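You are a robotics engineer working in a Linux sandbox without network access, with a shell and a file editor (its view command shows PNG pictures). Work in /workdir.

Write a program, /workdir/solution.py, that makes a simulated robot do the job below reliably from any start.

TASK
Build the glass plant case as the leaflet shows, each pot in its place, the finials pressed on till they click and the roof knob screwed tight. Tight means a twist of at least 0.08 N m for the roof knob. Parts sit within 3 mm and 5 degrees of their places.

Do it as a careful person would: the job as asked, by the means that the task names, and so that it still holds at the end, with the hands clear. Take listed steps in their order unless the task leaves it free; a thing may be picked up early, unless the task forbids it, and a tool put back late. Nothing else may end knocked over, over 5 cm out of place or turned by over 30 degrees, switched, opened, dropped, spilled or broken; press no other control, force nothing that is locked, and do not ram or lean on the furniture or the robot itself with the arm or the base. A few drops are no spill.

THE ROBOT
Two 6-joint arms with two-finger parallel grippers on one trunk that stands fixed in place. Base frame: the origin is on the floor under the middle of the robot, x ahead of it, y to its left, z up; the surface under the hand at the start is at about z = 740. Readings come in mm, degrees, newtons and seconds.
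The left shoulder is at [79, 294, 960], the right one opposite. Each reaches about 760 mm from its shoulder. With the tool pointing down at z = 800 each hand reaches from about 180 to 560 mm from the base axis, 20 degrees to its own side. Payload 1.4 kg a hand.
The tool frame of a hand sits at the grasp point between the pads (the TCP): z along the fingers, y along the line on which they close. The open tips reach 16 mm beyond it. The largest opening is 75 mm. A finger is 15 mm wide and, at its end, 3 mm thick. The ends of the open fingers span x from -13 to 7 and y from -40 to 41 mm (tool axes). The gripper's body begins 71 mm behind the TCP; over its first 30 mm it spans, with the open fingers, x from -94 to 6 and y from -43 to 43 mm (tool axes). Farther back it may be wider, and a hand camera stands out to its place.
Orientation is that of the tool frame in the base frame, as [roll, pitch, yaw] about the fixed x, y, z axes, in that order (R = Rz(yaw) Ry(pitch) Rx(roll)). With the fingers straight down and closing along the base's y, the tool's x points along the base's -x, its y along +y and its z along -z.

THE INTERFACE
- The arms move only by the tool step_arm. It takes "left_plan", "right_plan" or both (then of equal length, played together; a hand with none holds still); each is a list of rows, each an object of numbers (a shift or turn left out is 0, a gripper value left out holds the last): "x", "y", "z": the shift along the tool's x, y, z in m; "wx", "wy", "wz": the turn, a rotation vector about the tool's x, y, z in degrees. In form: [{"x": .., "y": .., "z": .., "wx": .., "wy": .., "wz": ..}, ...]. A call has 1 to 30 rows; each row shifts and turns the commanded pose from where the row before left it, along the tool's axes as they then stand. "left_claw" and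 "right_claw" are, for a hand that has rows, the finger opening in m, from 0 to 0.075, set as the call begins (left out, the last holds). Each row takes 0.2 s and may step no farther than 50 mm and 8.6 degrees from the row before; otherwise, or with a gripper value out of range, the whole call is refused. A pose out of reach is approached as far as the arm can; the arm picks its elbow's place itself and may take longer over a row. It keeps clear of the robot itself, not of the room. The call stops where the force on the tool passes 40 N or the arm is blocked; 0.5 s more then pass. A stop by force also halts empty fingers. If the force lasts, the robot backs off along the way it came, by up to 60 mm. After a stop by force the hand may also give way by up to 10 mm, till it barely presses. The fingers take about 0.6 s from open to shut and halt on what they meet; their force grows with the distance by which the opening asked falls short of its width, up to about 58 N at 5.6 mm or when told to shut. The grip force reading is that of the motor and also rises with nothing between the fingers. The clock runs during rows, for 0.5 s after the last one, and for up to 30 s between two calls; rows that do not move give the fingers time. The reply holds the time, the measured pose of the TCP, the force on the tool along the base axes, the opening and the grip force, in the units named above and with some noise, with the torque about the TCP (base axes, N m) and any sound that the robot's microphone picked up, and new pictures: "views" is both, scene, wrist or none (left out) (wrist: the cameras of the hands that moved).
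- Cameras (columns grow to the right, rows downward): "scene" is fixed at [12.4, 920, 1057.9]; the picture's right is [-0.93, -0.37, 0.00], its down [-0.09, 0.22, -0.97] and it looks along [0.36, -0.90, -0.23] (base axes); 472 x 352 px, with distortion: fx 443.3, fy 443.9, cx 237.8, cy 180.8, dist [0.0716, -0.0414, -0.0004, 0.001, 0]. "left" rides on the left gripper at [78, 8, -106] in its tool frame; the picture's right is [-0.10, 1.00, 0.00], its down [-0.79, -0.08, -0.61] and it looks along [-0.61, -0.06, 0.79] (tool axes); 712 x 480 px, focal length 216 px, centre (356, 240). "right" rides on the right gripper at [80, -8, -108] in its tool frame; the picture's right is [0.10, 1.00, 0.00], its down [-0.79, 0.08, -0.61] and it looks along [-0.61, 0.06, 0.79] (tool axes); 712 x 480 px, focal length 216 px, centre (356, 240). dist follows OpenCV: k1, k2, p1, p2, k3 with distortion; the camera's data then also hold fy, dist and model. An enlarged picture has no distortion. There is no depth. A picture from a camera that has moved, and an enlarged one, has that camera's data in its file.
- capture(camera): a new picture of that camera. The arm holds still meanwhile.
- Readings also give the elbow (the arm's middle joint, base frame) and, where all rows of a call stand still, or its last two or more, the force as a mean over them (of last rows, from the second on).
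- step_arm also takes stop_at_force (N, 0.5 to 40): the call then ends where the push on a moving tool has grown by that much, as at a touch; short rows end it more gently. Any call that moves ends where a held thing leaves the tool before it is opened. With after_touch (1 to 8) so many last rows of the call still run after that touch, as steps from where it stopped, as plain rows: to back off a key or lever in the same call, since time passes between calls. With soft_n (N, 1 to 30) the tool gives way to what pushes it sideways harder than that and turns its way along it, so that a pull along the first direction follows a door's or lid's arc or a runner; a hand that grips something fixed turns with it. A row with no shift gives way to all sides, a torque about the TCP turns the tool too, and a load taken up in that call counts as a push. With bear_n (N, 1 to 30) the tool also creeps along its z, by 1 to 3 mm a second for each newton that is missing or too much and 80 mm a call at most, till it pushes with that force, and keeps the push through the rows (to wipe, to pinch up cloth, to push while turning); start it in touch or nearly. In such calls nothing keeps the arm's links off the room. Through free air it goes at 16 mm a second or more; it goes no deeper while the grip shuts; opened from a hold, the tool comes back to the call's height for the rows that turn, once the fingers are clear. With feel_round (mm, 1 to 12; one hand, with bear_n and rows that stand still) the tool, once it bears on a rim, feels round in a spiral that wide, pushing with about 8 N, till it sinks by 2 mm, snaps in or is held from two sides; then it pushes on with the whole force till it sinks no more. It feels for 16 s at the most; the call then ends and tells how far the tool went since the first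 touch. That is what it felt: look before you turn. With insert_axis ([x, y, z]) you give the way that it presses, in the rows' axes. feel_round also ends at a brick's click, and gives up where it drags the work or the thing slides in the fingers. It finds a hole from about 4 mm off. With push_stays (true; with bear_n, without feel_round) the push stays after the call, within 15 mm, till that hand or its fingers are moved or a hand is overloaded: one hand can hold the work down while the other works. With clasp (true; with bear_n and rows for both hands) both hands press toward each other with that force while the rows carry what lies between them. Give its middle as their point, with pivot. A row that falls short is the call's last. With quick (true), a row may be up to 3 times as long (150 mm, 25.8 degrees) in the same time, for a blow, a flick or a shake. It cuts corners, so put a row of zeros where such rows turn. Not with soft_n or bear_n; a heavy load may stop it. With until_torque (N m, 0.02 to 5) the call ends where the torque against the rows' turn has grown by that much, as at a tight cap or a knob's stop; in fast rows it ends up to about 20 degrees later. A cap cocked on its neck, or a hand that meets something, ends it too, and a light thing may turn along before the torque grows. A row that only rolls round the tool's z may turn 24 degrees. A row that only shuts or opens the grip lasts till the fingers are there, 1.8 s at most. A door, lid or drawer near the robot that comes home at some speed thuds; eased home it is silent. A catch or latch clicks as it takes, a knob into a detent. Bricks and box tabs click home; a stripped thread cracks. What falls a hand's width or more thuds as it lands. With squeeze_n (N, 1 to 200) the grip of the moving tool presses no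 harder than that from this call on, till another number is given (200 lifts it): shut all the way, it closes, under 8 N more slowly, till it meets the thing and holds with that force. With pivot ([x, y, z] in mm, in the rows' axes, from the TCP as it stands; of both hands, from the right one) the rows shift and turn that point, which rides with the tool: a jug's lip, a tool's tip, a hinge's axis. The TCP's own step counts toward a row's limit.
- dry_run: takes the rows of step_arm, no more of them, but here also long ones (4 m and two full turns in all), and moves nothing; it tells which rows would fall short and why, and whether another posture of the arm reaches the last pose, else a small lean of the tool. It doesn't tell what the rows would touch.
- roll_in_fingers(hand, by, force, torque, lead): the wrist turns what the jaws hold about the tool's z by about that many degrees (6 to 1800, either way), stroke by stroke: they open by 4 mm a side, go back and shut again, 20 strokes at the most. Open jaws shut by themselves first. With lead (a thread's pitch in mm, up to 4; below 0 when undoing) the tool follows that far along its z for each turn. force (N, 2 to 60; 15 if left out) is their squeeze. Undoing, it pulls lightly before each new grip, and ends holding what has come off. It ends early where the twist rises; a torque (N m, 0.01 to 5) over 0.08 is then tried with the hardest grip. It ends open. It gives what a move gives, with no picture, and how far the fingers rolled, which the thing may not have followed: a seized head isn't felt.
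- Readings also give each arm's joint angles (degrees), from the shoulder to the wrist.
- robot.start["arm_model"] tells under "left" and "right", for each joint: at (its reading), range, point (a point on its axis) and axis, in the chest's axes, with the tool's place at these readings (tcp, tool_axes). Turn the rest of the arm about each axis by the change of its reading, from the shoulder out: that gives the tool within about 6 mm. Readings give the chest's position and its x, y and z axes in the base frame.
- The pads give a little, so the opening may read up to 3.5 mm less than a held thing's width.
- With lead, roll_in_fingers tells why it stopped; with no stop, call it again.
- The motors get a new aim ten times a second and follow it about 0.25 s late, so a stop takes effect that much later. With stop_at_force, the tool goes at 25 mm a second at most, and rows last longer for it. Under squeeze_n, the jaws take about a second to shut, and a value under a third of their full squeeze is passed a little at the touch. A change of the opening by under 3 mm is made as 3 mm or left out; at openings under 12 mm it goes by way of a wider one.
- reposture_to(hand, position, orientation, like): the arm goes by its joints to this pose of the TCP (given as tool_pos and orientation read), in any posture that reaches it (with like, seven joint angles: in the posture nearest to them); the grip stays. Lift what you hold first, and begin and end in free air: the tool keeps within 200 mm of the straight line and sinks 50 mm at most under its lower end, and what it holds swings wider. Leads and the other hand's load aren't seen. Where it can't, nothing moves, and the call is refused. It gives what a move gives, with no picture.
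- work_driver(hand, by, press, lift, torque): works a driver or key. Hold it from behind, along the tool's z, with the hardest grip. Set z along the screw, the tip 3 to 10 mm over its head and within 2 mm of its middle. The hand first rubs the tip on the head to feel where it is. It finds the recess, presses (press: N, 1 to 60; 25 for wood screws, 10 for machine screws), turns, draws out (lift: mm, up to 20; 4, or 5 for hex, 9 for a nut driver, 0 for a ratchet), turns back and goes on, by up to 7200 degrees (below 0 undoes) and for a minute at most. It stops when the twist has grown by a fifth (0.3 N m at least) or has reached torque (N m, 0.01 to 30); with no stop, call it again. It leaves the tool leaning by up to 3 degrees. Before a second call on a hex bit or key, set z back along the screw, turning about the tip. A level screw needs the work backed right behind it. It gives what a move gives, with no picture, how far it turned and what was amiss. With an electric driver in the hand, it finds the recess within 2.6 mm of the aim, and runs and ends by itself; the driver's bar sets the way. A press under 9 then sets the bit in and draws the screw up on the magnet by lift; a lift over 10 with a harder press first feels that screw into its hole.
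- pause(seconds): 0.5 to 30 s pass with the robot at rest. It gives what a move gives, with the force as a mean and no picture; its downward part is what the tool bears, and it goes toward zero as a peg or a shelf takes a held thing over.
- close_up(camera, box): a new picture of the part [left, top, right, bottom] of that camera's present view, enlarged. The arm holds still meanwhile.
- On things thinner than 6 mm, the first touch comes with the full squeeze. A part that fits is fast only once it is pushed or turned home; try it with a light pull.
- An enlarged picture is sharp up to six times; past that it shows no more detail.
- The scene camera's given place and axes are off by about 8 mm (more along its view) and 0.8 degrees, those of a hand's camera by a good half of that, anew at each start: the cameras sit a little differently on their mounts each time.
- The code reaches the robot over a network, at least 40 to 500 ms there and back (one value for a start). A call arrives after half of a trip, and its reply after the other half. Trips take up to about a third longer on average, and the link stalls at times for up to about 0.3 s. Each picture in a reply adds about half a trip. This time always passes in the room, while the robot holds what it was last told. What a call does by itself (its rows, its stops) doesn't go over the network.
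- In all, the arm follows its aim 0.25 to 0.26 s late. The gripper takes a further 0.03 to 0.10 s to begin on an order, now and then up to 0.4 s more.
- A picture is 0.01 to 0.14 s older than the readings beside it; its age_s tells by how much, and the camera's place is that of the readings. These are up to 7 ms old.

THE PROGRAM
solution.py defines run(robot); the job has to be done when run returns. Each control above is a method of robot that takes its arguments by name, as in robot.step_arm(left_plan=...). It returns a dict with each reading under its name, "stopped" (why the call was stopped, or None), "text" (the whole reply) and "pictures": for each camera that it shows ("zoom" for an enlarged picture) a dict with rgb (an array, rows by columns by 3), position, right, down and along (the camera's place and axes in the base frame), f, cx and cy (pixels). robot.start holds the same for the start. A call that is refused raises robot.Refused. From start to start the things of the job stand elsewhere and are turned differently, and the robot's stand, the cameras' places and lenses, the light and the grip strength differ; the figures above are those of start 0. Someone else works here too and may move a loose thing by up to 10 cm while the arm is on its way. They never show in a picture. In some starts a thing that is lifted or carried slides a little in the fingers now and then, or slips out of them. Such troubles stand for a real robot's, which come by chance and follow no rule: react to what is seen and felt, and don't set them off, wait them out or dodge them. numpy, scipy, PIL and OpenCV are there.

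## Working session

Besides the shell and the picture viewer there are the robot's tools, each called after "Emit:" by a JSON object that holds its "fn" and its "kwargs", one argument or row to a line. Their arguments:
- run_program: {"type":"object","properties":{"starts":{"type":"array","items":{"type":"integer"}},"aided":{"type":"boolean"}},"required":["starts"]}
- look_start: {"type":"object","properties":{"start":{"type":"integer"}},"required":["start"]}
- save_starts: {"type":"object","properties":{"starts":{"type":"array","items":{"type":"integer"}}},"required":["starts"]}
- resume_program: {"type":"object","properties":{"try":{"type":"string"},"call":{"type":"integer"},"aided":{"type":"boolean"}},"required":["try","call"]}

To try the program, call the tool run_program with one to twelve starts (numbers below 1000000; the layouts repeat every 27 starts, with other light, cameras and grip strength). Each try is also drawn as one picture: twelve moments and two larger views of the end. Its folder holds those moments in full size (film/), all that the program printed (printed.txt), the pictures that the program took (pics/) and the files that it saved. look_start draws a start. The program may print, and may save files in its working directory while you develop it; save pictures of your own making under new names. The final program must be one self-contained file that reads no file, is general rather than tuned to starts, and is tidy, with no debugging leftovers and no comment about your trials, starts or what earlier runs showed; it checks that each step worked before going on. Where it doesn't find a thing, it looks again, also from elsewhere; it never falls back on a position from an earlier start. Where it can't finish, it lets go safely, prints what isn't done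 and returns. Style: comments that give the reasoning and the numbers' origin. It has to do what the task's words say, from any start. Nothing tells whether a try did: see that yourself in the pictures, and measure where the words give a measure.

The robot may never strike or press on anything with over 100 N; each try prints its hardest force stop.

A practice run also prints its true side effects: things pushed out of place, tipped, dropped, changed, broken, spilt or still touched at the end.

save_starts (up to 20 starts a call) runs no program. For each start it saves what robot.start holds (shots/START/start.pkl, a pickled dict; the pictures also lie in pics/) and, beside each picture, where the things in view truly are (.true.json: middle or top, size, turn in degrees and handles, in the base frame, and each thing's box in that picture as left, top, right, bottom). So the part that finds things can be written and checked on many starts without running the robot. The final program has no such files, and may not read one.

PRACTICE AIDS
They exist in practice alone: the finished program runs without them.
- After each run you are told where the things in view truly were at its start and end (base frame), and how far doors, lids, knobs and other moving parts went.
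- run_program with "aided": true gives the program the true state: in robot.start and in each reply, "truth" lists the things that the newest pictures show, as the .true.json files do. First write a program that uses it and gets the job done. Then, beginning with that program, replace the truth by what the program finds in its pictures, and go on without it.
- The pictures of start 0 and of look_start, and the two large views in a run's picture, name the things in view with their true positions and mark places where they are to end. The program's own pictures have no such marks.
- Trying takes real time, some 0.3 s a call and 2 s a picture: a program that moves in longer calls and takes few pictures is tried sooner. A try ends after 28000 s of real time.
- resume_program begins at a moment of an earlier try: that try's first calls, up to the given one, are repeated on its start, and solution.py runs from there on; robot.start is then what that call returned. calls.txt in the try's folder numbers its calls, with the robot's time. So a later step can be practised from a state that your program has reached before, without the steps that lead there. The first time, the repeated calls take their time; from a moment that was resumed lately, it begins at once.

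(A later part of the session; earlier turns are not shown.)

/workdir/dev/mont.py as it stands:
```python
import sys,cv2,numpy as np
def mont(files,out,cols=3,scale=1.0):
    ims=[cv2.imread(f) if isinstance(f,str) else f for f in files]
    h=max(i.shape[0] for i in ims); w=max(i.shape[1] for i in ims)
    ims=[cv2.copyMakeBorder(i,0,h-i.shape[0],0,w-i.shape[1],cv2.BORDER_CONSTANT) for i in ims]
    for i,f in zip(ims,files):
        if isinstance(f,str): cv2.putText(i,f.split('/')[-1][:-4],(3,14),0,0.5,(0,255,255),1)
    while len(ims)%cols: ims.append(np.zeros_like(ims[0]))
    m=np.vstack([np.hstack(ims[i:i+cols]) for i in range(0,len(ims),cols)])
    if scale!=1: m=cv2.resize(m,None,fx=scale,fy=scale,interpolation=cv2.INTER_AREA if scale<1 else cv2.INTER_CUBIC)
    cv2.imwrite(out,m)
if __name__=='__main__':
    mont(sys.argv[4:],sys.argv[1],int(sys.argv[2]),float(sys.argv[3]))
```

```bash
cd /workdir && cut -c1-210 runs/032_start1/trace.txt | grep -v '   fit#' | head -330; cat /tmp/bad1.txt | cut -c1-330
```

```text
[0 0s] begin 22:53:55
[0 0s] STEP 0 finding the parts
[63 125s]   look [537. 325. 751.]
[63 125s]     judge pane rack 0.52 [538.65 326.06 739.09] None
[63 125s]     judge pane rack 0.38 [536.86 325.14 739.62] None
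[63 125s]     judge pane rack 0.33 [530.7  350.48 739.21] None
[63 125s]     judge pane rack 0.36 [546.2  302.9  738.75] None
[63 125s]  find pane rack True [538. 326.]
[63 128s]  find post stand True [ 507. -299.]
[63 130s]  find leaflet True [744. 156.]
[63 132s]  find frame True [ 373. -125.]
[65 143s]   look [ 570. -118.  781.]
[65 144s]     judge roof 0.82 [ 572.4  -115.75  742.2 ] None
[65 144s]  find roof True [ 572. -116.]
[65 146s]  find grid True [369. 295.]
[67 152s]   look [347. 423. 760.]
[67 152s]     judge pot 0.87 [344.54 424.38 743.04] [0.34 0.34 0.32]
[67 152s]  find pot True [454. 468.] [314. 133.] [275. 258.] [345. 424.]
[69 157s]   look [357.  58. 752.]
[69 157s]     judge knob 0.76 [355.06  56.64 737.13] [0.5  0.37 0.11]
[69 157s]  find knob True [355.  57.]
[72 169s]   look [ 356. -282.  747.]
[72 169s]     judge finial 0.88 [ 347.8  -293.92  747.36] [0.53 0.36 0.11]
[72 169s]  find finial True [ 262. -207.] [ 434. -406.] [357.  12.] [ 355. -282.]
[72 169s] STEP 1 bringing the plinth within reach
[72 176s]  leg plinth left from [415.  83. 766.] lean 0 to [281.  79. 766.] lean 0 table
[72 177s]  leg knob left from [354.  59. 767.] lean 15 to [360. 530. 767.] lean 15 table
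[72 179s]  leg knob left from [354.  59. 767.] lean 15 to [377. 532. 767.] lean 15 table
[75 189s]   look [355.  57. 755.]
[75 189s]     judge knob 0.75 [355.46  56.92 739.26] [0.51 0.36 0.12]
[86 213s]   lowered h 0.1 lag 5.0 F [ 0.6  0.1 11.8]
[88 219s]  leg orange pot left from [314. 133. 782.] lean 0 to [292. 474. 782.] lean 0 table
[88 221s]  leg orange pot left from [314. 133. 782.] lean 0 to [289. 522. 782.] lean 0 table
[90 226s]   look [314. 133. 759.]
[90 226s]     judge orange pot 0.64 [313.88 133.69 741.35] [0.57 0.29 0.14]
[90 226s]     judge orange pot 0.68 [313.89 133.69 741.31] [0.57 0.29 0.14]
[100 242s]   lowered h 1.7 lag 6.7 F [-0.1 -1.6 17.2]
[102 247s]  leg finial right from [355.   9. 758.] lean 0 to [ 296. -334.  758.] lean 0 table
[102 249s]  leg finial right from [355.   9. 758.] lean 0 to [ 375. -320.  758.] lean 0 table
[105 255s]   look [357.  12. 747.]
[105 255s]     judge finial 0.74 [347.2   -0.55 747.29] [0.51 0.36 0.12]
[105 255s]     judge finial 0.75 [347.17  -0.58 747.36] [0.51 0.36 0.12]
[105 255s]     judge finial 0.72 [347.19  -0.59 747.35] [0.51 0.36 0.12]
[105 255s]     judge finial 0.43 [351.21   5.62 739.26] [0.51 0.36 0.12]
[114 278s]   lowered h -1.1 lag 4.1 F [-1.2 -0.9 11.7]
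[119 284s]   look [475.  87. 752.]
[119 284s]     judge plinth 1.00 [474.25  87.3  740.08] None
[130 300s]   look [350.  74. 752.]
[130 300s]     judge plinth 0.98 [356.35  73.76 740.36] None
[130 306s]  no leg
[130 306s] STEP 2 the grid
[130 306s]  leg grid left from [362. 296. 773.] lean 8 to [349.  74. 779.] lean 8 plinth
[132 313s]   look [369. 295. 764.]
[132 313s]     judge grid 0.90 [367.61 296.36 739.82] None
[150 338s]   lowered h -1.6 lag 8.6 F [ 1.  -0.3 16.8]
[153 342s] STEP 3 the orange pot
[153 342s]  leg orange pot left from [289. 522. 782.] lean 0 to [377. 110. 788.] lean 0 plinth
[155 345s]   look [289. 522. 759.]
[155 345s]     judge orange pot 0.71 [292.97 521.01 742.62] [0.53 0.31 0.16]
[155 345s]     judge orange pot 0.66 [292.94 521.05 742.16] [0.53 0.31 0.15]
[155 345s]     judge orange pot 0.31 [302.61 611.55 741.12] [0.26 0.51 0.22]
[155 345s]     judge orange pot 0.42 [369.32 524.2  740.98] [0.37 0.37 0.26]
[168 367s]   lowered h -0.5 lag 6.4 F [-0.6  1.   9.9]
[171 372s] STEP 4 the blue pot
[171 372s]  leg blue pot left from [454. 468. 782.] lean 0 to [379.  38. 788.] lean 0 plinth
[173 375s]   look [454. 468. 759.]
[173 375s]     judge blue pot 0.72 [452.08 468.86 741.16] [0.16 0.29 0.56]
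[173 375s]     judge blue pot 0.71 [452.12 468.93 740.79] [0.16 0.29 0.56]
[173 375s]     judge blue pot 0.35 [369.08 407.88 740.28] [0.33 0.38 0.29]
[188 402s]   lowered h -0.1 lag 6.9 F [-0.3 -1.7  9.2]
[191 406s] STEP 5 the yellow pot
[191 406s]  leg yellow pot left from [274. 263. 783.] lean 30 to [328. 112. 789.] lean 30 plinth
[193 408s]   look [275. 258. 759.]
[193 408s]     judge yellow pot 0.66 [274.77 259.15 740.88] [0.47 0.43 0.1 ]
[193 408s]     judge yellow pot 0.66 [274.75 259.11 740.87] [0.47 0.43 0.1 ]
[193 409s]     judge yellow pot 0.32 [233.14 189.94 742.1 ] [0.54 0.34 0.12]
[193 409s]     judge yellow pot 0.31 [258.22 233.04 738.54] [0.35 0.48 0.18]
[213 437s]   lowered h 14.6 lag 12.9 F [-7.9  5.  34.2]
[224 453s]   lowered h 14.7 lag 13.9 F [-7.3  5.7 32. ]
[235 468s]   ! step_arm stopped in row 3 (left hand): the force on the tool passed its limit at 44 N (the readings are from after the stop); the commanded pose is now the measured one ['stopped in row 3 (left h
[235 468s]   lowered h 19.7 lag -0.0 F [-6.5  3.3 15.2]
[246 485s]   lowered h 13.7 lag 9.8 F [-5.8  4.9 31.7]
[257 506s]   ! step_arm stopped in row 3 (left hand): the force on the tool passed its limit at 40 N (the readings are from after the stop); the commanded pose is now the measured one ['stopped in row 3 (left h
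[257 506s]   lowered h 19.9 lag -0.0 F [-5.6  2.7 17.8]
[269 523s]   lowered h 5.0 lag 2.0 F [-9.8  6.9 29.6]
[272 529s] STEP 6 the white pot
[272 529s]  leg white pot left from [345. 424. 782.] lean 0 to [335.  37. 788.] lean 0 plinth
[274 532s]   look [345. 424. 759.]
[274 532s]     judge white pot 0.67 [346.21 422.29 741.89] [0.34 0.34 0.32]
[274 532s]     judge white pot 0.63 [346.14 422.33 741.83] [0.34 0.34 0.32]
[289 558s]   lowered h -0.1 lag 4.6 F [-2.2  0.6 11.6]
[292 562s] STEP 7 the posts
[292 562s] STEP 8 the posts
[292 562s]  leg post right from [ 443. -274.  857.] lean 36 to [409. 155. 859.] lean 36 plinth
[295 569s]   look [ 507. -299.  751.]
[295 570s]     judge post stand 0.82 [ 507.49 -301.18  741.47] None
[311 598s]   lowered h -1.0 lag 3.2 F [-5.1 -6.   4.2]
[314 604s] STEP 9 the posts
[314 604s]  leg post right from [ 486. -293.  857.] lean 24 to [299. 152. 859.] lean 24 plinth
[316 608s]   look [ 508. -301.  751.]
[316 608s]     judge post stand 0.72 [ 509.01 -299.94  742.08] None
[316 609s]     judge post stand 0.52 [ 511.81 -301.18  740.36] None
[316 609s]     judge post stand 0.68 [ 511.8  -301.21  740.39] None
[316 609s]     judge post stand 0.61 [ 551.7  -316.58  742.73] None
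[316 609s]     judge post stand 0.49 [ 466.75 -283.52  741.53] None
[331 628s]   lowered h -0.4 lag 3.7 F [-0.3  0.7  8.8]
[334 631s] STEP 10 the posts
[334 631s]  leg post right from [ 530. -308.  857.] lean 24 to [414.  -5. 859.] lean 24 plinth
[336 635s]   look [ 509. -300.  751.]
[336 635s]     judge post stand 0.76 [ 510.69 -301.63  739.74] None
[351 655s]   lowered h -0.0 lag 3.7 F [-0.9  1.   9.1]
[354 659s] STEP 11 the posts
[354 659s]  leg post right from [ 575. -327.  857.] lean 24 to [304.  -8. 859.] lean 24 plinth
[356 662s]   look [ 511. -302.  751.]
[356 662s]     judge post stand 0.86 [ 509.99 -301.14  738.03] None
[375 689s]   lowered h 0.2 lag 3.4 F [-0.8 -1.8 15.5]
[378 693s] STEP 12 the panes
[381 698s]   look [538. 326. 751.]
[381 698s]     judge pane rack 0.69 [536.86 326.06 740.11] None
[381 699s]     judge pane rack 0.67 [537.49 326.32 739.66] None
[381 699s]     judge pane rack 0.41 [535.94 325.68 740.42] None
[381 699s]     judge pane rack 0.38 [529.26 350.47 739.98] None
[381 699s]     judge pane rack 0.44 [569.41 336.68 740.93] None
[392 715s]   look [525. 321. 751.]
[392 715s]     judge pane rack 0.47 [523.13 320.61 739.84] None
[392 716s]     judge pane rack 0.48 [523.1  320.62 739.87] None
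[392 716s]     judge pane rack 0.35 [555.09 330.53 739.99] None
[392 716s]     judge pane rack 0.33 [555.38 330.86 741.02] None
[392 716s]     judge pane rack 0.37 [522.34 320.38 740.61] None
[394 718s]   look [523. 321. 751.]
[394 718s]     judge pane rack 0.47 [522.89 321.27 739.49] None
[394 719s]     judge pane rack 0.42 [522.46 324.12 740.25] None
[394 719s]     judge pane rack 0.33 [555.25 331.72 741.29] None
[394 719s]     judge pane rack 0.33 [522.04 321.08 740.36] None
[394 719s]     judge pane rack 0.35 [555.09 331.37 739.65] None
[406 735s]   look [525. 321. 751.]
[406 735s]     judge pane rack 0.52 [522.59 320.5  739.3 ] None
[406 735s]     judge pane rack 0.51 [522.06 323.23 739.56] None
[406 736s]     judge pane rack 0.35 [555.19 330.66 740.09] None
[406 736s]     judge pane rack 0.35 [555.14 330.61 739.63] None
[406 736s]     judge pane rack 0.33 [516.64 340.92 739.68] None
[408 738s]   look [522. 321. 751.]
[408 738s]     judge pane rack 0.49 [522.93 320.81 739.16] None
[408 739s]     judge pane rack 0.46 [523.46 321.11 739.12] None
[408 739s]     judge pane rack 0.31 [555.9  331.81 741.72] None
[408 739s]     judge pane rack 0.32 [554.78 334.02 743.01] None
[408 740s]     judge pane rack 0.37 [521.76 320.77 740.68] None
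[419 754s]   look [525. 321. 751.]
[419 754s]     judge pane rack 0.50 [523.21 320.57 739.69] None
[419 755s]     judge pane rack 0.49 [522.16 323.4  740.22] None
[419 755s]     judge pane rack 0.36 [555.48 330.57 740.68] None
[419 755s]     judge pane rack 0.35 [554.04 332.96 742.24] None
[419 755s]     judge pane rack 0.41 [522.45 320.24 740.47] None
[421 758s]   look [523. 321. 751.]
[421 758s]     judge pane rack 0.49 [523.   321.1  739.54] None
[421 758s]     judge pane rack 0.48 [523.38 321.19 739.38] None
[421 759s]     judge pane rack 0.34 [555.22 331.46 741.64] None
[421 759s]     judge pane rack 0.38 [522.32 320.84 740.41] None
[421 759s]     judge pane rack 0.33 [555.2  331.42 741.35] None
[431 771s]   look [523. 320. 751.]
[431 771s]     judge pane rack 0.49 [521.18 320.29 739.28] None
[431 772s]     judge pane rack 0.50 [521.04 320.21 739.32] None
[431 772s]     judge pane rack 0.36 [553.91 330.43 740.01] None
[431 772s]     judge pane rack 0.40 [520.53 319.93 740.04] None
[431 772s]     judge pane rack 0.36 [553.37 330.24 739.7 ] None
[431 772s]  leg pane left from [571. 340. 819.] lean 19 to [411.  79. 838.] lean 19 plinth
[433 775s]   look [521. 320. 751.]
[433 775s]     judge pane rack 0.52 [521.53 323.31 739.5 ] None
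[433 776s]     judge pane rack 0.51 [521.67 323.4  739.37] None
[433 776s]     judge pane rack 0.37 [554.92 333.78 739.62] None
[433 776s]     judge pane rack 0.35 [554.7  333.6  740.04] None
[433 776s]     judge pane rack 0.33 [520.92 323.14 739.94] None
[436 782s]   ! step_arm stopped in row 6 (left hand): the force on the tool passed its limit at 47 N (the readings are from after the stop); the commanded pose is now the measured one ['stopped in row 6 (left h
[436 782s]   TROUBLE the fingers could not get round the pane
[437 784s]  leg pane left from [572. 343. 819.] lean 25 to [411.  79. 838.] lean 25 plinth
[439 787s]   look [521. 323. 751.]
[439 787s]     judge pane rack 0.37 [521.76 323.34 740.56] None
[439 787s]     judge pane rack 0.34 [521.73 323.33 740.56] None
[439 787s]     judge pane rack 0.37 [486.41 312.35 740.61] None
[441 790s]   look [521. 323. 750.]
[441 791s]     judge pane rack 0.35 [521.44 321.43 740.11] None
[441 791s]     judge pane rack 0.32 [566.67 334.9  742.78] None
[441 791s]     judge pane rack 0.36 [487.4  310.89 739.58] None
[443 794s]   look [487. 311. 751.]
[443 795s]     judge pane rack 0.33 [524.43 323.4  739.87] None
[443 795s]     judge pane rack 0.35 [486.64 311.8  739.32] None
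[445 797s]   look [521. 321. 751.]
[445 798s]     judge pane rack 0.37 [521.36 323.83 739.7 ] None
[445 798s]     judge pane rack 0.31 [563.92 337.13 739.27] None
[445 798s]     judge pane rack 0.35 [486.46 313.05 739.4 ] None
[447 800s]   look [567. 335. 754.]
[447 801s]     judge pane rack 0.30 [520.86 323.68 739.57] None
[447 801s]     judge pane rack 0.34 [486.35 312.86 739.4 ] None
[447 801s]  find pane rack False [0. 0.]
[449 805s]   look [521. 323. 750.]
[449 807s]     judge pane rack 0.32 [555.09 330.24 738.76] None
[451 809s]   look [555. 330. 750.]
[451 809s]     judge pane rack 0.32 [520.74 319.41 738.28] None
[451 810s]  find pane rack False [0. 0.]
[453 813s]   look [496. 358. 750.]
[453 813s]     judge pane rack 0.38 [521.2  322.82 740.24] None
[453 813s]     judge pane rack 0.31 [564.89 336.81 741.87] None
[453 814s]     judge pane rack 0.40 [486.69 311.95 740.27] None
[453 814s]     judge pane rack 0.32 [602.45 347.93 741.85] None
[455 817s]   look [487. 312. 751.]
[455 818s]     judge pane rack 0.33 [485.8  311.24 739.41] None
[457 820s]   look [521. 323. 751.]
[457 821s]     judge pane rack 0.34 [521.24 323.68 739.85] None
[457 821s]     judge pane rack 0.35 [486.58 312.98 739.44] None
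[459 824s]   look [602. 348. 753.]
[461 827s]   look [565. 337. 753.]
[461 828s]     judge pane rack 0.35 [523.73 323.12 739.8 ] None
[461 828s]  find pane rack False [0. 0.]
[463 832s]   look [496. 190. 750.]
[463 833s]     judge pane rack 0.31 [529.67 303.97 739.72] None
[463 833s]     judge pane rack 0.46 [522.53 322.7  742.88] None
[463 833s]     judge pane rack 0.36 [366.28  78.27 743.78] None
[465 835s]   look [523. 323. 754.]
[465 836s]     judge pane rack 0.31 [521.97 322.37 739.77] None
[467 839s]   look [530. 304. 751.]
[467 839s]     judge pane rack 0.35 [521.66 321.91 740.31] None
[467 839s]     judge pane rack 0.34 [486.39 311.05 740.45] None
[467 839s]  find pane rack False [0. 0.]
[469 841s]   look [666. 358. 750.]
[469 842s]     judge pane rack 0.37 [520.35 322.4  739.36] None
[469 842s]     judge pane rack 0.30 [531.41 325.45 742.47] None
[469 842s]     judge pane rack 0.36 [486.08 311.79 739.24] None
[469 843s]     judge pane rack 0.32 [485.96 311.56 739.93] None
[469 843s]     judge pane rack 0.30 [714.84 252.03 739.78] None
[471 845s]   look [520. 322. 750.]
[471 845s]     judge pane rack 0.34 [521.97 322.58 739.77] None
[471 845s]     judge pane rack 0.32 [487.48 311.98 739.21] None
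[473 848s]   look [486. 312. 750.]
[473 848s]     judge pane rack 0.34 [521.6  322.3  740.28] None
[475 852s]   look [715. 252. 751.]
[475 852s]  find pane rack False [0. 0.]
[477 855s]   look [666. 190. 750.]
[477 857s]  find pane rack False [0. 0.]
[479 861s]   look [326. 358. 750.]
[479 862s]     judge pane rack 0.55 [519.34 322.12 738.85] None
[479 862s]     judge pane rack 0.39 [486.48 312.28 737.79] None
[479 863s]     judge pane rack 0.35 [452.39 303.67 737.87] None
[479 863s]     judge pane rack 0.33 [478.5  309.99 741.89] None
[479 863s]     judge pane rack 0.33 [517.78 348.3  741.88] None
[481 867s]   look [519. 322. 750.]
[481 867s]     judge pane rack 0.30 [521.23 319.89 738.88] None
[481 868s]     judge pane rack 0.31 [520.59 319.99 739.95] None
[483 870s]   look [486. 312. 749.]
[483 870s]     judge pane rack 0.33 [521.93 320.1  739.66] None
[485 873s]   look [452. 304. 749.]
[485 874s]     judge pane rack 0.31 [521.68 319.36 739.31] None
[487 877s]   look [518. 348. 753.]
[487 878s]     judge pane rack 0.36 [531.32 323.64 737.6 ] None
[487 878s]  find pane rack False [0. 0.]
[489 880s]   look [496. 526. 750.]
[489 881s]     judge pane rack 0.42 [523.91 329.03 742.63] None
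[489 881s]     judge pane rack 0.40 [520.09 342.09 742.49] None
[491 885s]   look [524. 329. 754.]
[491 886s]  find pane rack False [0. 0.]
[493 889s]   look [326. 190. 750.]
[493 890s]  find pane rack False [0. 0.]
[495 894s]   look [666. 526. 750.]
[495 896s]  find pane rack False [0. 0.]
[497 899s]   look [326. 526. 750.]
[497 900s]  find pane rack False [0. 0.]
[499 904s]   look [496.  22. 750.]
[499 906s]  find pane rack False [0. 0.]
[501 909s]   look [666.  22. 750.]
[501 910s]  find pane rack False [0. 0.]
[503 913s]   look [326.  22. 750.]
[503 914s]     judge pane rack 0.30 [337.34  88.56 740.99] None
[505 917s]   look [337.  89. 752.]
[505 918s]  find pane rack False [0. 0.]
[508 923s]   look [ 496. -146.  750.]
[508 924s]  find pane rack False [0. 0.]
[510 928s]   look [ 666. -146.  750.]
[510 929s]  find pane rack False [0. 0.]
[512 933s]   look [ 326. -146.  750.]
[512 934s]     judge pane rack 0.30 [ 233.85 -165.09  740.93] None
[514 938s]   look [ 234. -165.  752.]
[514 938s]     judge pane rack 0.33 [ 195.41 -131.77  738.51] None
[514 938s]  find pane rack False [0. 0.]
[516 941s]   look [ 496. -314.  750.]
[516 943s]  find pane rack False [0. 0.]
[518 946s]   look [ 666. -314.  750.]
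[518 948s]  find pane rack False [0. 0.]
[520 951s]   look [ 326. -314.  750.]
[520 953s]  find pane rack False [0. 0.]
[520 953s]   TROUBLE the pane rack was not found
[523 957s]   look [521. 323. 751.]
[523 957s]     judge pane rack 0.31 [522.93 321.23 739.83] None
[523 958s]     judge pane rack 0.32 [564.75 334.57 739.53] None
[525 961s]   look [521. 323. 750.]
[525 961s]     judge pane rack 0.35 [522.53 322.   740.11] None
[525 962s]     judge pane rack 0.34 [568.21 336.5  742.02] None
[525 962s]     judge pane rack 0.36 [487.49 310.98 739.9 ] None
[527 966s]   look [487. 311. 751.]
[527 966s]     judge pane rack 0.35 [521.45 319.38 740.73] None
[529 969s]   look [522. 322. 751.]
[529 970s]     judge pane rack 0.30 [567.9  334.64 740.92] None
[531 972s]   look [568. 337. 753.]
[531 973s]     judge pane rack 0.39 [487.39 309.44 740.42] None
[531 973s]     judge pane rack 0.35 [487.34 309.28 740.43] None
[531 973s]  find pane rack False [0. 0.]
[533 975s]   look [521. 323. 750.]
[533 976s]     judge pane rack 0.39 [523.68 323.83 740.16] None
[533 976s]     judge pane rack 0.38 [531.44 298.62 739.02] None
[535 980s]   look [524. 324. 751.]
[535 981s]     judge pane rack 0.33 [521.36 322.94 739.53] None
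[537 983s]   look [531. 299. 750.]
[537 983s]     judge pane rack 0.34 [521.57 320.25 741.4 ] None
[537 984s]  find pane rack False [0. 0.]
[539 987s]   look [496. 358. 750.]
[539 988s]     judge pane rack 0.30 [565.31 333.69 741.97] None
[541 992s]   look [565. 334. 753.]
[541 992s]     judge pane rack 0.41 [530.83 324.41 740.02] None
[541 993s]     judge pane rack 0.32 [519.53 320.84 740.14] None
[541 993s]  find pane rack False [0. 0.]
[543 995s]   look [496. 190. 750.]
[543 996s]     judge pane rack 0.50 [524.54 322.17 738.22] None
[545 1000s]   look [525. 322. 749.]
[545 1001s]     judge pane rack 0.35 [520.92 321.34 740.07] None
[545 1001s]     judge pane rack 0.31 [527.84 296.81 740.48] None
[545 1001s]  find pane rack False [0. 0.]
[547 1004s]   look [666. 358. 750.]
[547 1005s]     judge pane rack 0.32 [486.8  311.67 738.89] None
[547 1005s]     judge pane rack 0.34 [490.49 299.98 738.9 ] None
[547 1005s]     judge pane rack 0.31 [486.95 311.78 738.87] None
[549 1009s]   look [490. 300. 750.]
[549 1010s]     judge pane rack 0.41 [527.32 323.27 742.1 ] None
0 OK | sim 1123 pics 128 cpu 31 site [340.  36.] -1 rack 0 drags plin | gri1 pot4 pos5 pan5 fra1 fin6 roo1 kno1
      6:TROUBLE (made up) not seen ; 10:TROUBLE the right hand lost its load ; 13:TROUBLE (made up) not seen
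1 OK | sim 1233 pics 151 cpu 32 site [360.  84.] 95 rack 0 drags plin pane pane | pot6 gri1 pos4 pan5 fra1 fin7 roo1 kno1
      1:TROUBLE (made up) not seen ; 6:TROUBLE (made up) not seen ; 8:TROUBLE (made up) not seen ; 9:TROUBLE (made up) not seen ; 12:TROUBLE (made up) not seen ; 15:TROUBLE (made up) not seen ; 15:TROUBLE (made up) not seen
2 OK | sim 1118 pics 136 cpu 23 site [441. 203.] 90 rack 0 drags pane pane | gri2 pot4 pos6 pan4 fra1 fin5 roo1 kno1
      2:TROUBLE (made up) not seen ; 8:TROUBLE (made up) not seen ; 10:TROUBLE (made up) not seen ; 11:TROUBLE (made up) not seen
3 OK | sim 1135 pics 151 cpu 26 site [329.  -7.] 88 rack 0 drags | gri2 pot4 kno3 pos4 pan4 fra1 fin7 roo1
      2:TROUBLE (made up) not seen ; 2:TROUBLE (made up) not seen ; 12:TROUBLE (made up) not seen ; 18:TROUBLE (made up) not seen ; 20:TROUBLE the right hand lost its load ; 20:look_for finial ; 22:TROUBLE (made up) not seen ; 23:TROUBLE the left hand lost its load
4 OK | sim 1273 pics 155 cpu 48 site [360. 108.] 177 rack 0 drags plin pane pane | kno2 pot5 gri1 pos5 pan4 fra1 fin8 roo1
      1:TROUBLE (made up) not seen ; 4:TROUBLE (made up) not seen ; 5:TROUBLE (made up) not seen ; 9:TROUBLE the right hand lost its load ; 17:TROUBLE (made up) not seen ; 21:TROUBLE (made up) not seen
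5 OK | sim 1288 pics 156 cpu 44 site [360. 132.] 89 rack 8 drags plin pane pane | fra2 pot5 gri1 pos4 pan7 fin9 roo2 kno1
      14:TROUBLE (made up) not seen ; 15:TROUBLE (made up) not seen ; 15:TROUBLE (made up) not seen ; 20:TROUBLE (made up) not seen ; 21:TROUBLE (made up) not seen ; 22:TROUBLE (made up) not seen
6 OK | sim 1272 pics 156 cpu 47 site [400.  36.] -161 rack 8 drags plin pane | fra3 pot5 gri2 pos7 pan5 fin8 roo1 kno1
      1:TROUBLE (made up) not seen ; 2:TROUBLE (made up) not seen ; 8:TROUBLE the right hand lost its load ; 8:TROUBLE (made up) not seen ; 10:TROUBLE the right hand lost its load ; 12:TROUBLE the left hand lost its load ; 14:TROUBLE (made up) not seen ; 20:TROUBLE (made up) not seen ; 21:TROUBLE the finial is not where it was e
7 OK | sim 1258 pics 156 cpu 47 site [380.  36.] -170 rack 0 drags plin pane pane | gri1 pot7 pos6 pan6 fra1 fin7 roo1 kno3
      4:TROUBLE (made up) not seen ; 4:TROUBLE the left hand lost its load ; 4:TROUBLE the right hand lost its load ; 9:TROUBLE (made up) not seen ; 9:TROUBLE the right hand lost its load ; 11:TROUBLE (made up) not seen ; 14:TROUBLE (made up) not seen ; 15:TROUBLE (made up) not seen ; 23:TROUBLE (made up) not seen ; 23:TROUBLE (
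8 OK | sim 1227 pics 158 cpu 43 site [320.  12.] -8 rack 0 drags plin | gri5 pot4 pos4 pan5 fra1 fin7 roo1 kno1
      2:TROUBLE (made up) not seen ; 2:TROUBLE the left hand lost its load ; 2:TROUBLE (made up) not seen ; 11:TROUBLE (made up) not seen ; 14:TROUBLE (made up) not seen ; 15:TROUBLE (made up) not seen ; 18:TROUBLE (made up) not seen
9 FAIL 21 no hand can carry the finial @[ 784. -184.] HERE no reach (best slack -24) THERE 663 in reach, 238 free; l g4 sl26:7 frame r g4 sl4:7 frame r g4 sl14:7 frame | sim 958 pics 141 cpu 97 site [380.  12.] 90 rack 0 drags plin pane pane | kno1 pot6 gri1 pos5 pan6 fra1 fin6
      2:TROUBLE (made up) not seen ; 2:TROUBLE (made up) not seen ; 8:TROUBLE the right hand lost its load ; 10:TROUBLE (made up) not seen ; 12:TROUBLE (made up) not seen ; 13:TROUBLE (made up) not seen ; 18:TROUBLE (made up) not seen ; 19:TROUBLE the right hand lost its load ; 19:look_for finial ; 20:TROUBLE (made up) not seen
10 OK | sim 1134 pics 137 cpu 36 site [347.  96.] 173 rack 8 drags pane | gri1 pot4 pos5 pan4 fra1 fin6 roo1 kno2
      10:TROUBLE (made up) not seen ; 12:TROUBLE (made up) not seen ; 17:TROUBLE (made up) not seen ; 20:TROUBLE (made up) not seen ; 23:TROUBLE the right hand lost its load ; 23:TROUBLE (made up) not seen
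11 OK | sim 1088 pics 133 cpu 39 site [296.  67.] 119 rack 0 drags | pot6 gri1 pos4 pan4 fra1 fin7 roo1 kno1
      6:TROUBLE (made up) not seen ; 8:TROUBLE (made up) not seen ; 8:TROUBLE (made up) not seen ; 14:TROUBLE (made up) not seen ; 18:TROUBLE (made up) not seen ; 20:TROUBLE (made up) not seen
12 FAIL 23 no hand can carry the knob @[718.  11.] HERE no reach (best slack -12) THERE 98 in reach, 98 free; r g4 sl54:17 roof r g6 sl19:17 roof r g4 sl8:17 roof | sim 943 pics 140 cpu 96 site [420.  84.] 109 rack 0 drags plin pane pane | gri1 pot4 pos4 pan6 fra1 fin5 roo2
      2:TROUBLE (made up) not seen ; 2:TROUBLE (made up) not seen ; 14:TROUBLE (made up) not seen ; 15:TROUBLE the left hand lost its load
13 OK | sim 1301 pics 164 cpu 41 site [380.  60.] 10 rack 24 drags plin pane pane | pot7 gri1 pos6 pan4 fra1 fin8 roo1 kno1
      1:TROUBLE the left hand lost its load ; 1:look_for yellow pot ; 5:TROUBLE the left hand lost its load ; 8:TROUBLE the right hand lost its load ; 8:TROUBLE the left hand lost its load ; 13:TROUBLE (made up) not seen ; 14:TROUBLE (made up) not seen ; 17:TROUBLE (made up) not seen ; 19:TROUBLE (made up) not seen ; 23:TROUBLE 
14 OK | sim 1181 pics 146 cpu 36 site [360.  84.] 84 rack 0 drags plin pane pane | gri1 pot6 pos4 pan4 fra1 fin5 fin~1 roo1 kno1
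      6:TROUBLE (made up) not seen ; 6:TROUBLE (made up) not seen ; 6:TROUBLE (made up) not seen ; 11:TROUBLE (made up) not seen ; 11:TROUBLE (made up) not seen ; 19:TROUBLE (made up) not seen
15 OK | sim 1287 pics 169 cpu 32 site [360.  12.] 96 rack 0 drags plin pane pane | gri3 pot7 pos6 pan4 fra1 fin8 roo1 kno1
      2:TROUBLE the right hand lost its load ; 3:TROUBLE (made up) not seen ; 5:TROUBLE the left hand lost its load ; 5:TROUBLE (made up) not seen ; 6:TROUBLE (made up) not seen ; 9:TROUBLE the right hand lost its load ; 10:TROUBLE (made up) not seen ; 17:TROUBLE (made up) not seen ; 18:TROUBLE (made up) not seen ; 20:TROUBLE (m
16 OK | sim 1079 pics 124 cpu 31 site [365. -16.] -89 rack 0 drags | gri1 pot4 kno2 pos4 pan4 fra1 fin7 roo1
      8:TROUBLE (made up) not seen
17 OK | sim 1292 pics 170 cpu 40 site [360.  42.] -101 rack 8 drags pane | gri1 pot4 pos5 pan7 fra2 fin7 roo2 kno2
      8:TROUBLE (made up) not seen ; 12:TROUBLE (made up) not seen ; 14:TROUBLE (made up) not seen ; 14:TROUBLE (made up) not seen ; 15:TROUBLE (made up) not seen ; 17:TROUBLE the right hand lost its load ; 17:look_for frame ; 18:TROUBLE (made up) not seen ; 22:TROUBLE (made up) not seen ; 22:TROUBLE (made up) not seen ; 22:look
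18 FAIL 21 no hand can carry the finial @[ 744. -104.] HERE no reach (best slack -14) THERE 659 in reach, 273 free; l g64 sl8:7 frame l g4 sl6:7 frame l g4 sl21:7 frame | sim 843 pics 125 cpu 85 site [380.  84.] -1 rack 0 drags plin | pot6 gri1 pos5 pan6 fra1 fin5
      2:TROUBLE (made up) not seen ; 4:TROUBLE the left hand lost its load ; 10:TROUBLE (made up) not seen ; 10:TROUBLE (made up) not seen ; 11:TROUBLE (made up) not seen ; 13:TROUBLE (made up) not seen ; 15:TROUBLE the left hand lost its load ; 20:TROUBLE the right hand lost its load ; 20:look_for finial
19 FAIL 22 no free way for the right arm | sim 819 pics 122 cpu 32 site [376.  65.] 69 rack 0 drags pane pane | gri1 pot5 pos4 pan4 fra1 fin6 roo1
      4:TROUBLE (made up) not seen ; 6:TROUBLE (made up) not seen ; 17:TROUBLE (made up) not seen ; 21:TROUBLE the finial is not where it was expected ; 21:room right -8 finial [ 388. -204.  759.] ; 21:room right -6 finial [ 388. -204.  788.] ; 22:TROUBLE (made up) not seen ; 22:TROUBLE no free way for the right arm ; 22:TROUBLE
20 FAIL 20 the finial is not where it was expected | sim 845 pics 135 cpu 38 site [340. -36.] -180 rack 0 drags plin | gri1 pot5 pos6 pan5 fra1 fin5
      6:TROUBLE (made up) not seen ; 8:TROUBLE (made up) not seen ; 9:TROUBLE (made up) not seen ; 9:TROUBLE (made up) not seen ; 10:TROUBLE (made up) not seen ; 11:TROUBLE (made up) not seen ; 14:TROUBLE (made up) not seen ; 20:TROUBLE the finial is not where it was expected ; 20:TROUBLE the finial is not where it was expected 
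21 OK | sim 1306 pics 173 cpu 41 site [420.  60.] -162 rack 0 drags plin pane pane | gri2 pot6 pos5 pan5 fra1 fin8 roo1 kno1
      2:TROUBLE (made up) not seen ; 2:TROUBLE (made up) not seen ; 4:TROUBLE (made up) not seen ; 6:TROUBLE the left hand lost its load ; 6:look_for white pot ; 6:TROUBLE (made up) not seen ; 6:TROUBLE (made up) not seen ; 11:TROUBLE (made up) not seen ; 12:TROUBLE the left hand lost its load ; 12:TROUBLE (made up) not seen ; 1
22 OK | sim 1196 pics 143 cpu 37 site [378. 136.] -93 rack 8 drags pane | gri1 pot6 pos4 pan4 fra1 fin8 roo2 kno1
      5:TROUBLE (made up) not seen ; 5:TROUBLE (made up) not seen ; 11:TROUBLE (made up) not seen ; 22:TROUBLE (made up) not seen
23 OK | sim 1197 pics 155 cpu 51 site [380. -12.] 86 rack 0 drags plin plin | kno2 gri1 pot7 pos4 pan4 fra1 fin8 roo1
      1:TROUBLE (made up) not seen ; 2:TROUBLE (made up) not seen ; 5:TROUBLE (made up) not seen ; 5:TROUBLE (made up) not seen ; 6:TROUBLE the left hand lost its load ; 6:TROUBLE (made up) not seen ; 15:TROUBLE (made up) not seen ; 19:TROUBLE (made up) not seen ; 20:TROUBLE (made up) not seen
24 OK | sim 1193 pics 139 cpu 44 site [340.  60.] -83 rack 0 drags plin | gri1 pot5 pos5 pan5 fra1 fin9 roo2 fin~1 kno1
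      10:TROUBLE (made up) not seen ; 14:TROUBLE (made up) not seen ; 19:TROUBLE the left hand lost its load ; 20:TROUBLE (made up) not seen ; 20:TROUBLE (made up) not seen
25 OK | sim 1236 pics 155 cpu 44 site [387. 150.] -90 rack 8 drags pane | gri1 pot5 pos5 pan5 fra2 fin8 fin~1 roo2 kno2
      3:TROUBLE (made up) not seen ; 6:TROUBLE (made up) not seen ; 8:TROUBLE (made up) not seen ; 12:TROUBLE the left hand lost its load ; 17:TROUBLE (made up) not seen ; 19:TROUBLE (made up) not seen ; 21:TROUBLE (made up) not seen ; 23:TROUBLE the left hand lost its load ; 23:TROUBLE (made up) not seen
26 OK | sim 1201 pics 145 cpu 47 site [360. 108.] 85 rack 0 drags plin pane pane pane | pot6 gri1 pos6 pan5 fra1 fin7 fin~1 roo1 kno1
      6:TROUBLE (made up) not seen ; 11:TROUBLE (made up) not seen ; 11:TROUBLE (made up) not seen ; 15:TROUBLE the left hand lost its load ; 21:TROUBLE (made up) not seen
```

View /workdir/runs/032_start1/film.png

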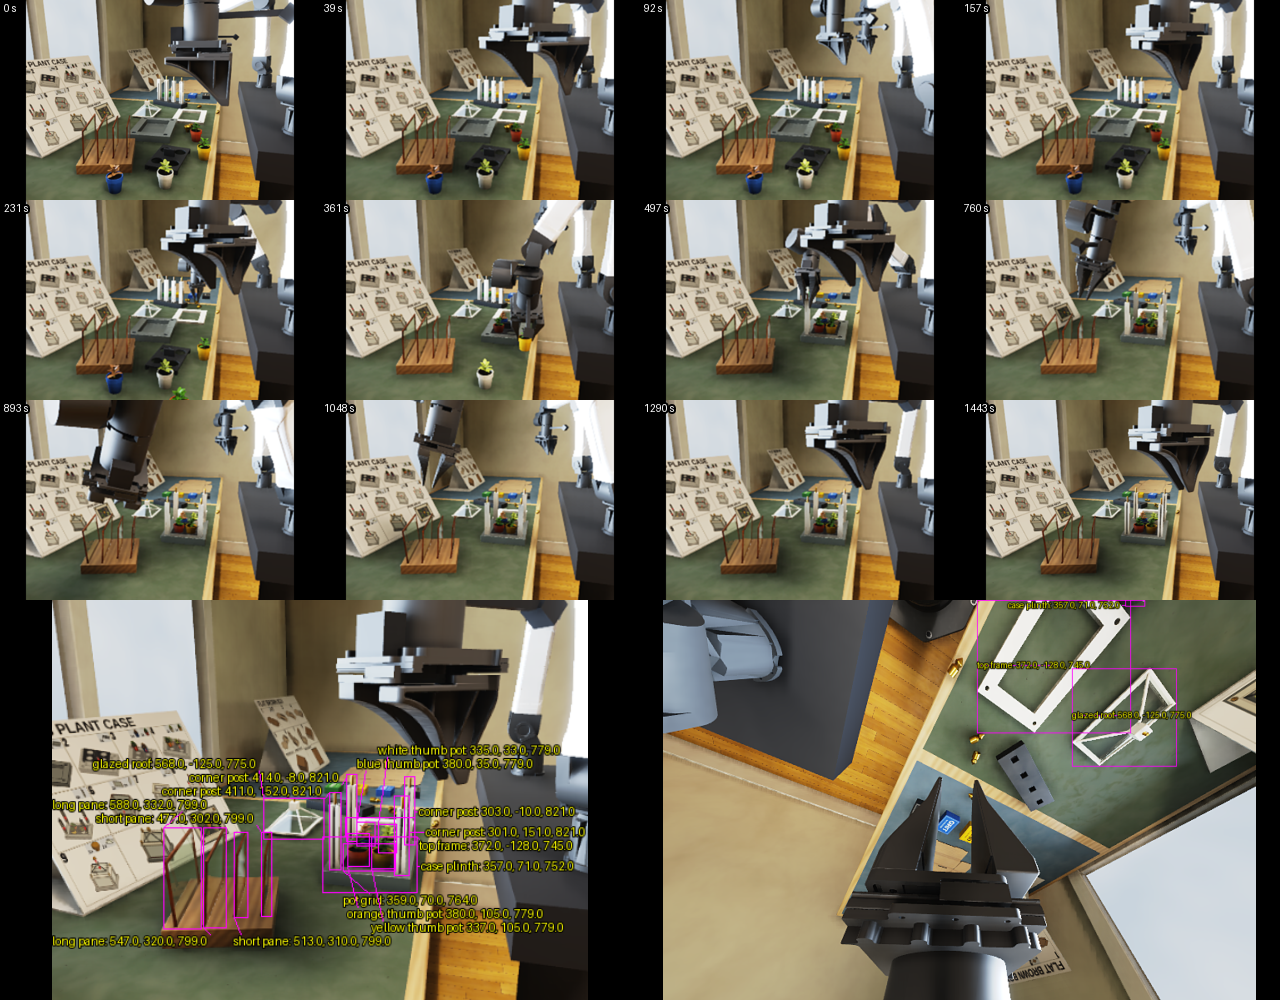

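```bash
cd /workdir/runs/032_start1 && awk '/STEP 5/,/STEP 6/' trace.txt | grep -v judge | cut -c1-170 | head -24; awk '/STEP 12/,/TROUBLE/' trace.txt | grep -v judge | cut -c1-170; ls pics | sed -n '1,3p;$p'
```

```text
[191 406s] STEP 5 the yellow pot
[191 406s]  leg yellow pot left from [274. 263. 783.] lean 30 to [328. 112. 789.] lean 30 plinth
[193 408s]   look [275. 258. 759.]
[195 411s]    fit#40 yellow pot sh 0.60 n 58 su 1.2 d [-0.53 -1.11  1.24 -0.05 -0.24 -0.1 ] sd [0.13 0.36 0.33 0.21 0.21 1.11]
[195 411s]    fit#41 yellow pot sh 0.60 n 58 su 1.9 d [-0.98  0.72  1.58  1.49  0.2  -0.06] sd [0.12 0.43 0.41 0.26 0.21 3.32]
[195 411s]    fit#42 yellow pot sh 0.55 n 53 su 1.0 d [-1.58  0.55  1.27  1.67  1.12 -0.1 ] sd [0.13 0.44 0.42 0.3  0.22 7.67]
[203 423s]    fit#43 yellow pot(held) sh 0.51 n 81 su 1.7 d [-1.56  0.9   0.63 -0.13  0.18  0.05] sd [0.08 0.37 0.37 0.31 0.17 0.59]
[203 423s]    fit#44 yellow pot(held) sh 0.64 n 105 su 2.9 d [-5.66  3.11  5.26 -2.04 -2.21  0.13] sd [0.07 0.31 0.36 0.28 0.15 1.78]
[203 423s]    fit#45 yellow pot(held) sh 0.67 n 112 su 1.5 d [-6.67  3.62  6.41 -2.55 -2.8   0.16] sd [0.07 0.31 0.36 0.26 0.14 4.15]
[203 423s]    fit#46 plinth sh 0.97 n 377 su 0.8 d [-0.17  1.25  0.08 -0.04  0.01  0.37] sd [0.07 0.11 0.09 0.06 0.05 0.04]
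[206 427s]    fit#47 yellow pot(held) sh 0.66 n 110 su 1.0 d [-0.55  0.27  0.63 -0.28 -0.3  -0.01] sd [0.07 0.28 0.32 0.26 0.15 0.6 ]
[206 427s]    fit#48 yellow pot(held) sh 0.65 n 112 su 0.7 d [-1.11  0.58  1.37 -0.59 -0.69 -0.02] sd [0.08 0.3  0.34 0.25 0.15 1.8 ]
[206 427s]    fit#49 yellow pot(held) sh 0.65 n 111 su 0.3 d [-1.2   0.63  1.5  -0.64 -0.76 -0.03] sd [0.08 0.32 0.37 0.26 0.15 4.19]
[206 427s]    fit#50 plinth sh 0.95 n 363 su 0.8 d [-0.78  1.12  0.01  0.04 -0.03  0.19] sd [0.06 0.11 0.09 0.07 0.06 0.04]
[213 437s]   lowered h 14.6 lag 12.9 F [-7.9  5.  34.2]
[217 442s]    fit#51 yellow pot(held) sh 0.67 n 113 su 0.4 d [-0.13  0.2   0.27  0.02 -0.21 -0.01] sd [0.07 0.28 0.32 0.24 0.15 0.6 ]
[217 442s]    fit#52 yellow pot(held) sh 0.68 n 115 su 0.3 d [-0.3   0.32  0.51 -0.06 -0.34 -0.01] sd [0.07 0.31 0.35 0.26 0.15 1.79]
[217 442s]    fit#53 yellow pot(held) sh 0.67 n 113 su 0.1 d [-0.35  0.36  0.59 -0.09 -0.38 -0.02] sd [0.07 0.32 0.36 0.26 0.15 4.18]
[217 442s]    fit#54 plinth sh 0.98 n 368 su 0.8 d [-0.68  1.11  0.08  0.   -0.01  0.26] sd [0.06 0.11 0.09 0.07 0.06 0.04]
[224 453s]   lowered h 14.7 lag 13.9 F [-7.3  5.7 32. ]
[228 458s]    fit#55 yellow pot(held) sh 0.67 n 113 su 0.3 d [-0.11  0.07  0.17 -0.05 -0.13 -0.  ] sd [0.07 0.28 0.32 0.24 0.15 0.6 ]
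[228 458s]    fit#56 yellow pot(held) sh 0.67 n 112 su 0.2 d [-0.21  0.14  0.32 -0.09 -0.22 -0.  ] sd [0.07 0.31 0.36 0.26 0.15 1.79]
[228 458s]    fit#57 yellow pot(held) sh 0.67 n 112 su 0.1 d [-0.21  0.15  0.33 -0.08 -0.23 -0.  ] sd [0.07 0.32 0.37 0.26 0.16 4.18]
[228 458s]    fit#58 plinth sh 0.98 n 368 su 1.0 d [-0.3   1.56  0.06 -0.04  0.06  0.29] sd [0.06 0.1  0.09 0.07 0.06 0.04]
[378 693s] STEP 12 the panes
[381 698s]   look [538. 326. 751.]
[383 703s]    fit#110 pane sh 0.77 n 162 su 2.8 d [ 1.46 -1.68  0.36  0.57 -1.79 -0.49] sd [1.46 0.21 0.69 0.09 0.4  0.08]
[383 703s]    fit#111 pane sh 0.78 n 163 su 1.1 d [ 1.96 -3.87 -0.69  0.19 -1.88 -0.41] sd [2.94 0.34 1.39 0.11 0.68 0.11]
[383 703s]    fit#112 pane sh 0.79 n 164 su 0.6 d [ 2.42 -5.94 -1.66 -0.22 -1.96 -0.35] sd [3.65 0.42 1.74 0.12 0.82 0.13]
[392 715s]   look [525. 321. 751.]
[394 718s]   look [523. 321. 751.]
[396 722s]    fit#113 pane sh 0.51 n 105 su 1.5 d [ 0.26  0.06 -0.98  0.41 -0.89 -0.15] sd [1.53 0.29 0.74 0.14 0.45 0.09]
[396 722s]    fit#114 pane sh 0.78 n 163 su 2.0 d [ 6.44 -0.37 -1.77  0.54 -4.12  0.05] sd [2.71 0.44 1.31 0.13 0.6  0.13]
[396 722s]    fit#115 pane sh 0.78 n 163 su 0.9 d [ 6.61 -1.21 -2.17  0.35 -4.16  0.08] sd [3.21 0.52 1.56 0.14 0.7  0.15]
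[406 735s]   look [525. 321. 751.]
[408 738s]   look [522. 321. 751.]
[410 743s]    fit#116 pane sh 0.54 n 111 su 1.8 d [ 0.38  0.8  -1.23  0.48 -1.09  0.28] sd [1.51 0.27 0.74 0.13 0.43 0.09]
[410 743s]    fit#117 pane sh 0.79 n 164 su 2.0 d [ 5.98  0.91 -1.7   0.53 -4.11  0.46] sd [2.67 0.46 1.3  0.13 0.6  0.14]
[410 743s]    fit#118 pane sh 0.79 n 163 su 0.9 d [ 6.18 -0.24 -2.26  0.3  -4.14  0.5 ] sd [3.15 0.53 1.55 0.15 0.7  0.16]
[419 754s]   look [525. 321. 751.]
[421 758s]   look [523. 321. 751.]
[423 761s]    fit#119 pane sh 0.53 n 111 su 2.2 d [ 0.87  0.98 -0.94  0.11 -1.44  0.4 ] sd [1.49 0.25 0.74 0.12 0.31 0.09]
[423 761s]    fit#120 pane sh 0.79 n 165 su 2.0 d [ 6.2   0.28 -1.78  0.47 -4.1   0.51] sd [2.78 0.45 1.36 0.13 0.56 0.14]
[423 761s]    fit#121 pane sh 0.81 n 168 su 0.9 d [ 6.48 -1.08 -2.44  0.2  -4.15  0.56] sd [3.31 0.54 1.63 0.15 0.67 0.16]
[431 771s]   look [523. 320. 751.]
[431 772s]  leg pane left from [571. 340. 819.] lean 19 to [411.  79. 838.] lean 19 plinth
[433 775s]   look [521. 320. 751.]
[435 779s]    fit#122 pane sh 0.61 n 152 su 2.8 d [ 2.69 -2.14 -0.11  0.89 -1.42 -0.35] sd [1.37 0.29 0.8  0.14 0.39 0.07]
[435 779s]    fit#123 pane sh 0.86 n 215 su 2.0 d [ 7.45 -2.35 -0.92  0.78 -3.97 -0.12] sd [1.92 0.41 1.14 0.14 0.49 0.11]
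[436 782s]   ! step_arm stopped in row 6 (left hand): the force on the tool passed its limit at 47 N (the readings are from after the stop); the commanded pose is now the
[436 782s]   TROUBLE the fingers could not get round the pane
000_left.json
000_left.png
000_right.json
950_zoom.png
```

```bash
cd /workdir/runs/032_start1 && python3 ../../dev/mont.py /tmp/m.png 2 0.95 f040.jpg f112.jpg f115.jpg f123.jpg && python3 ../../dev/mont.py /tmp/m2.png 1 0.95 f045.jpg f057.jpg
```

```text
(no output)
```

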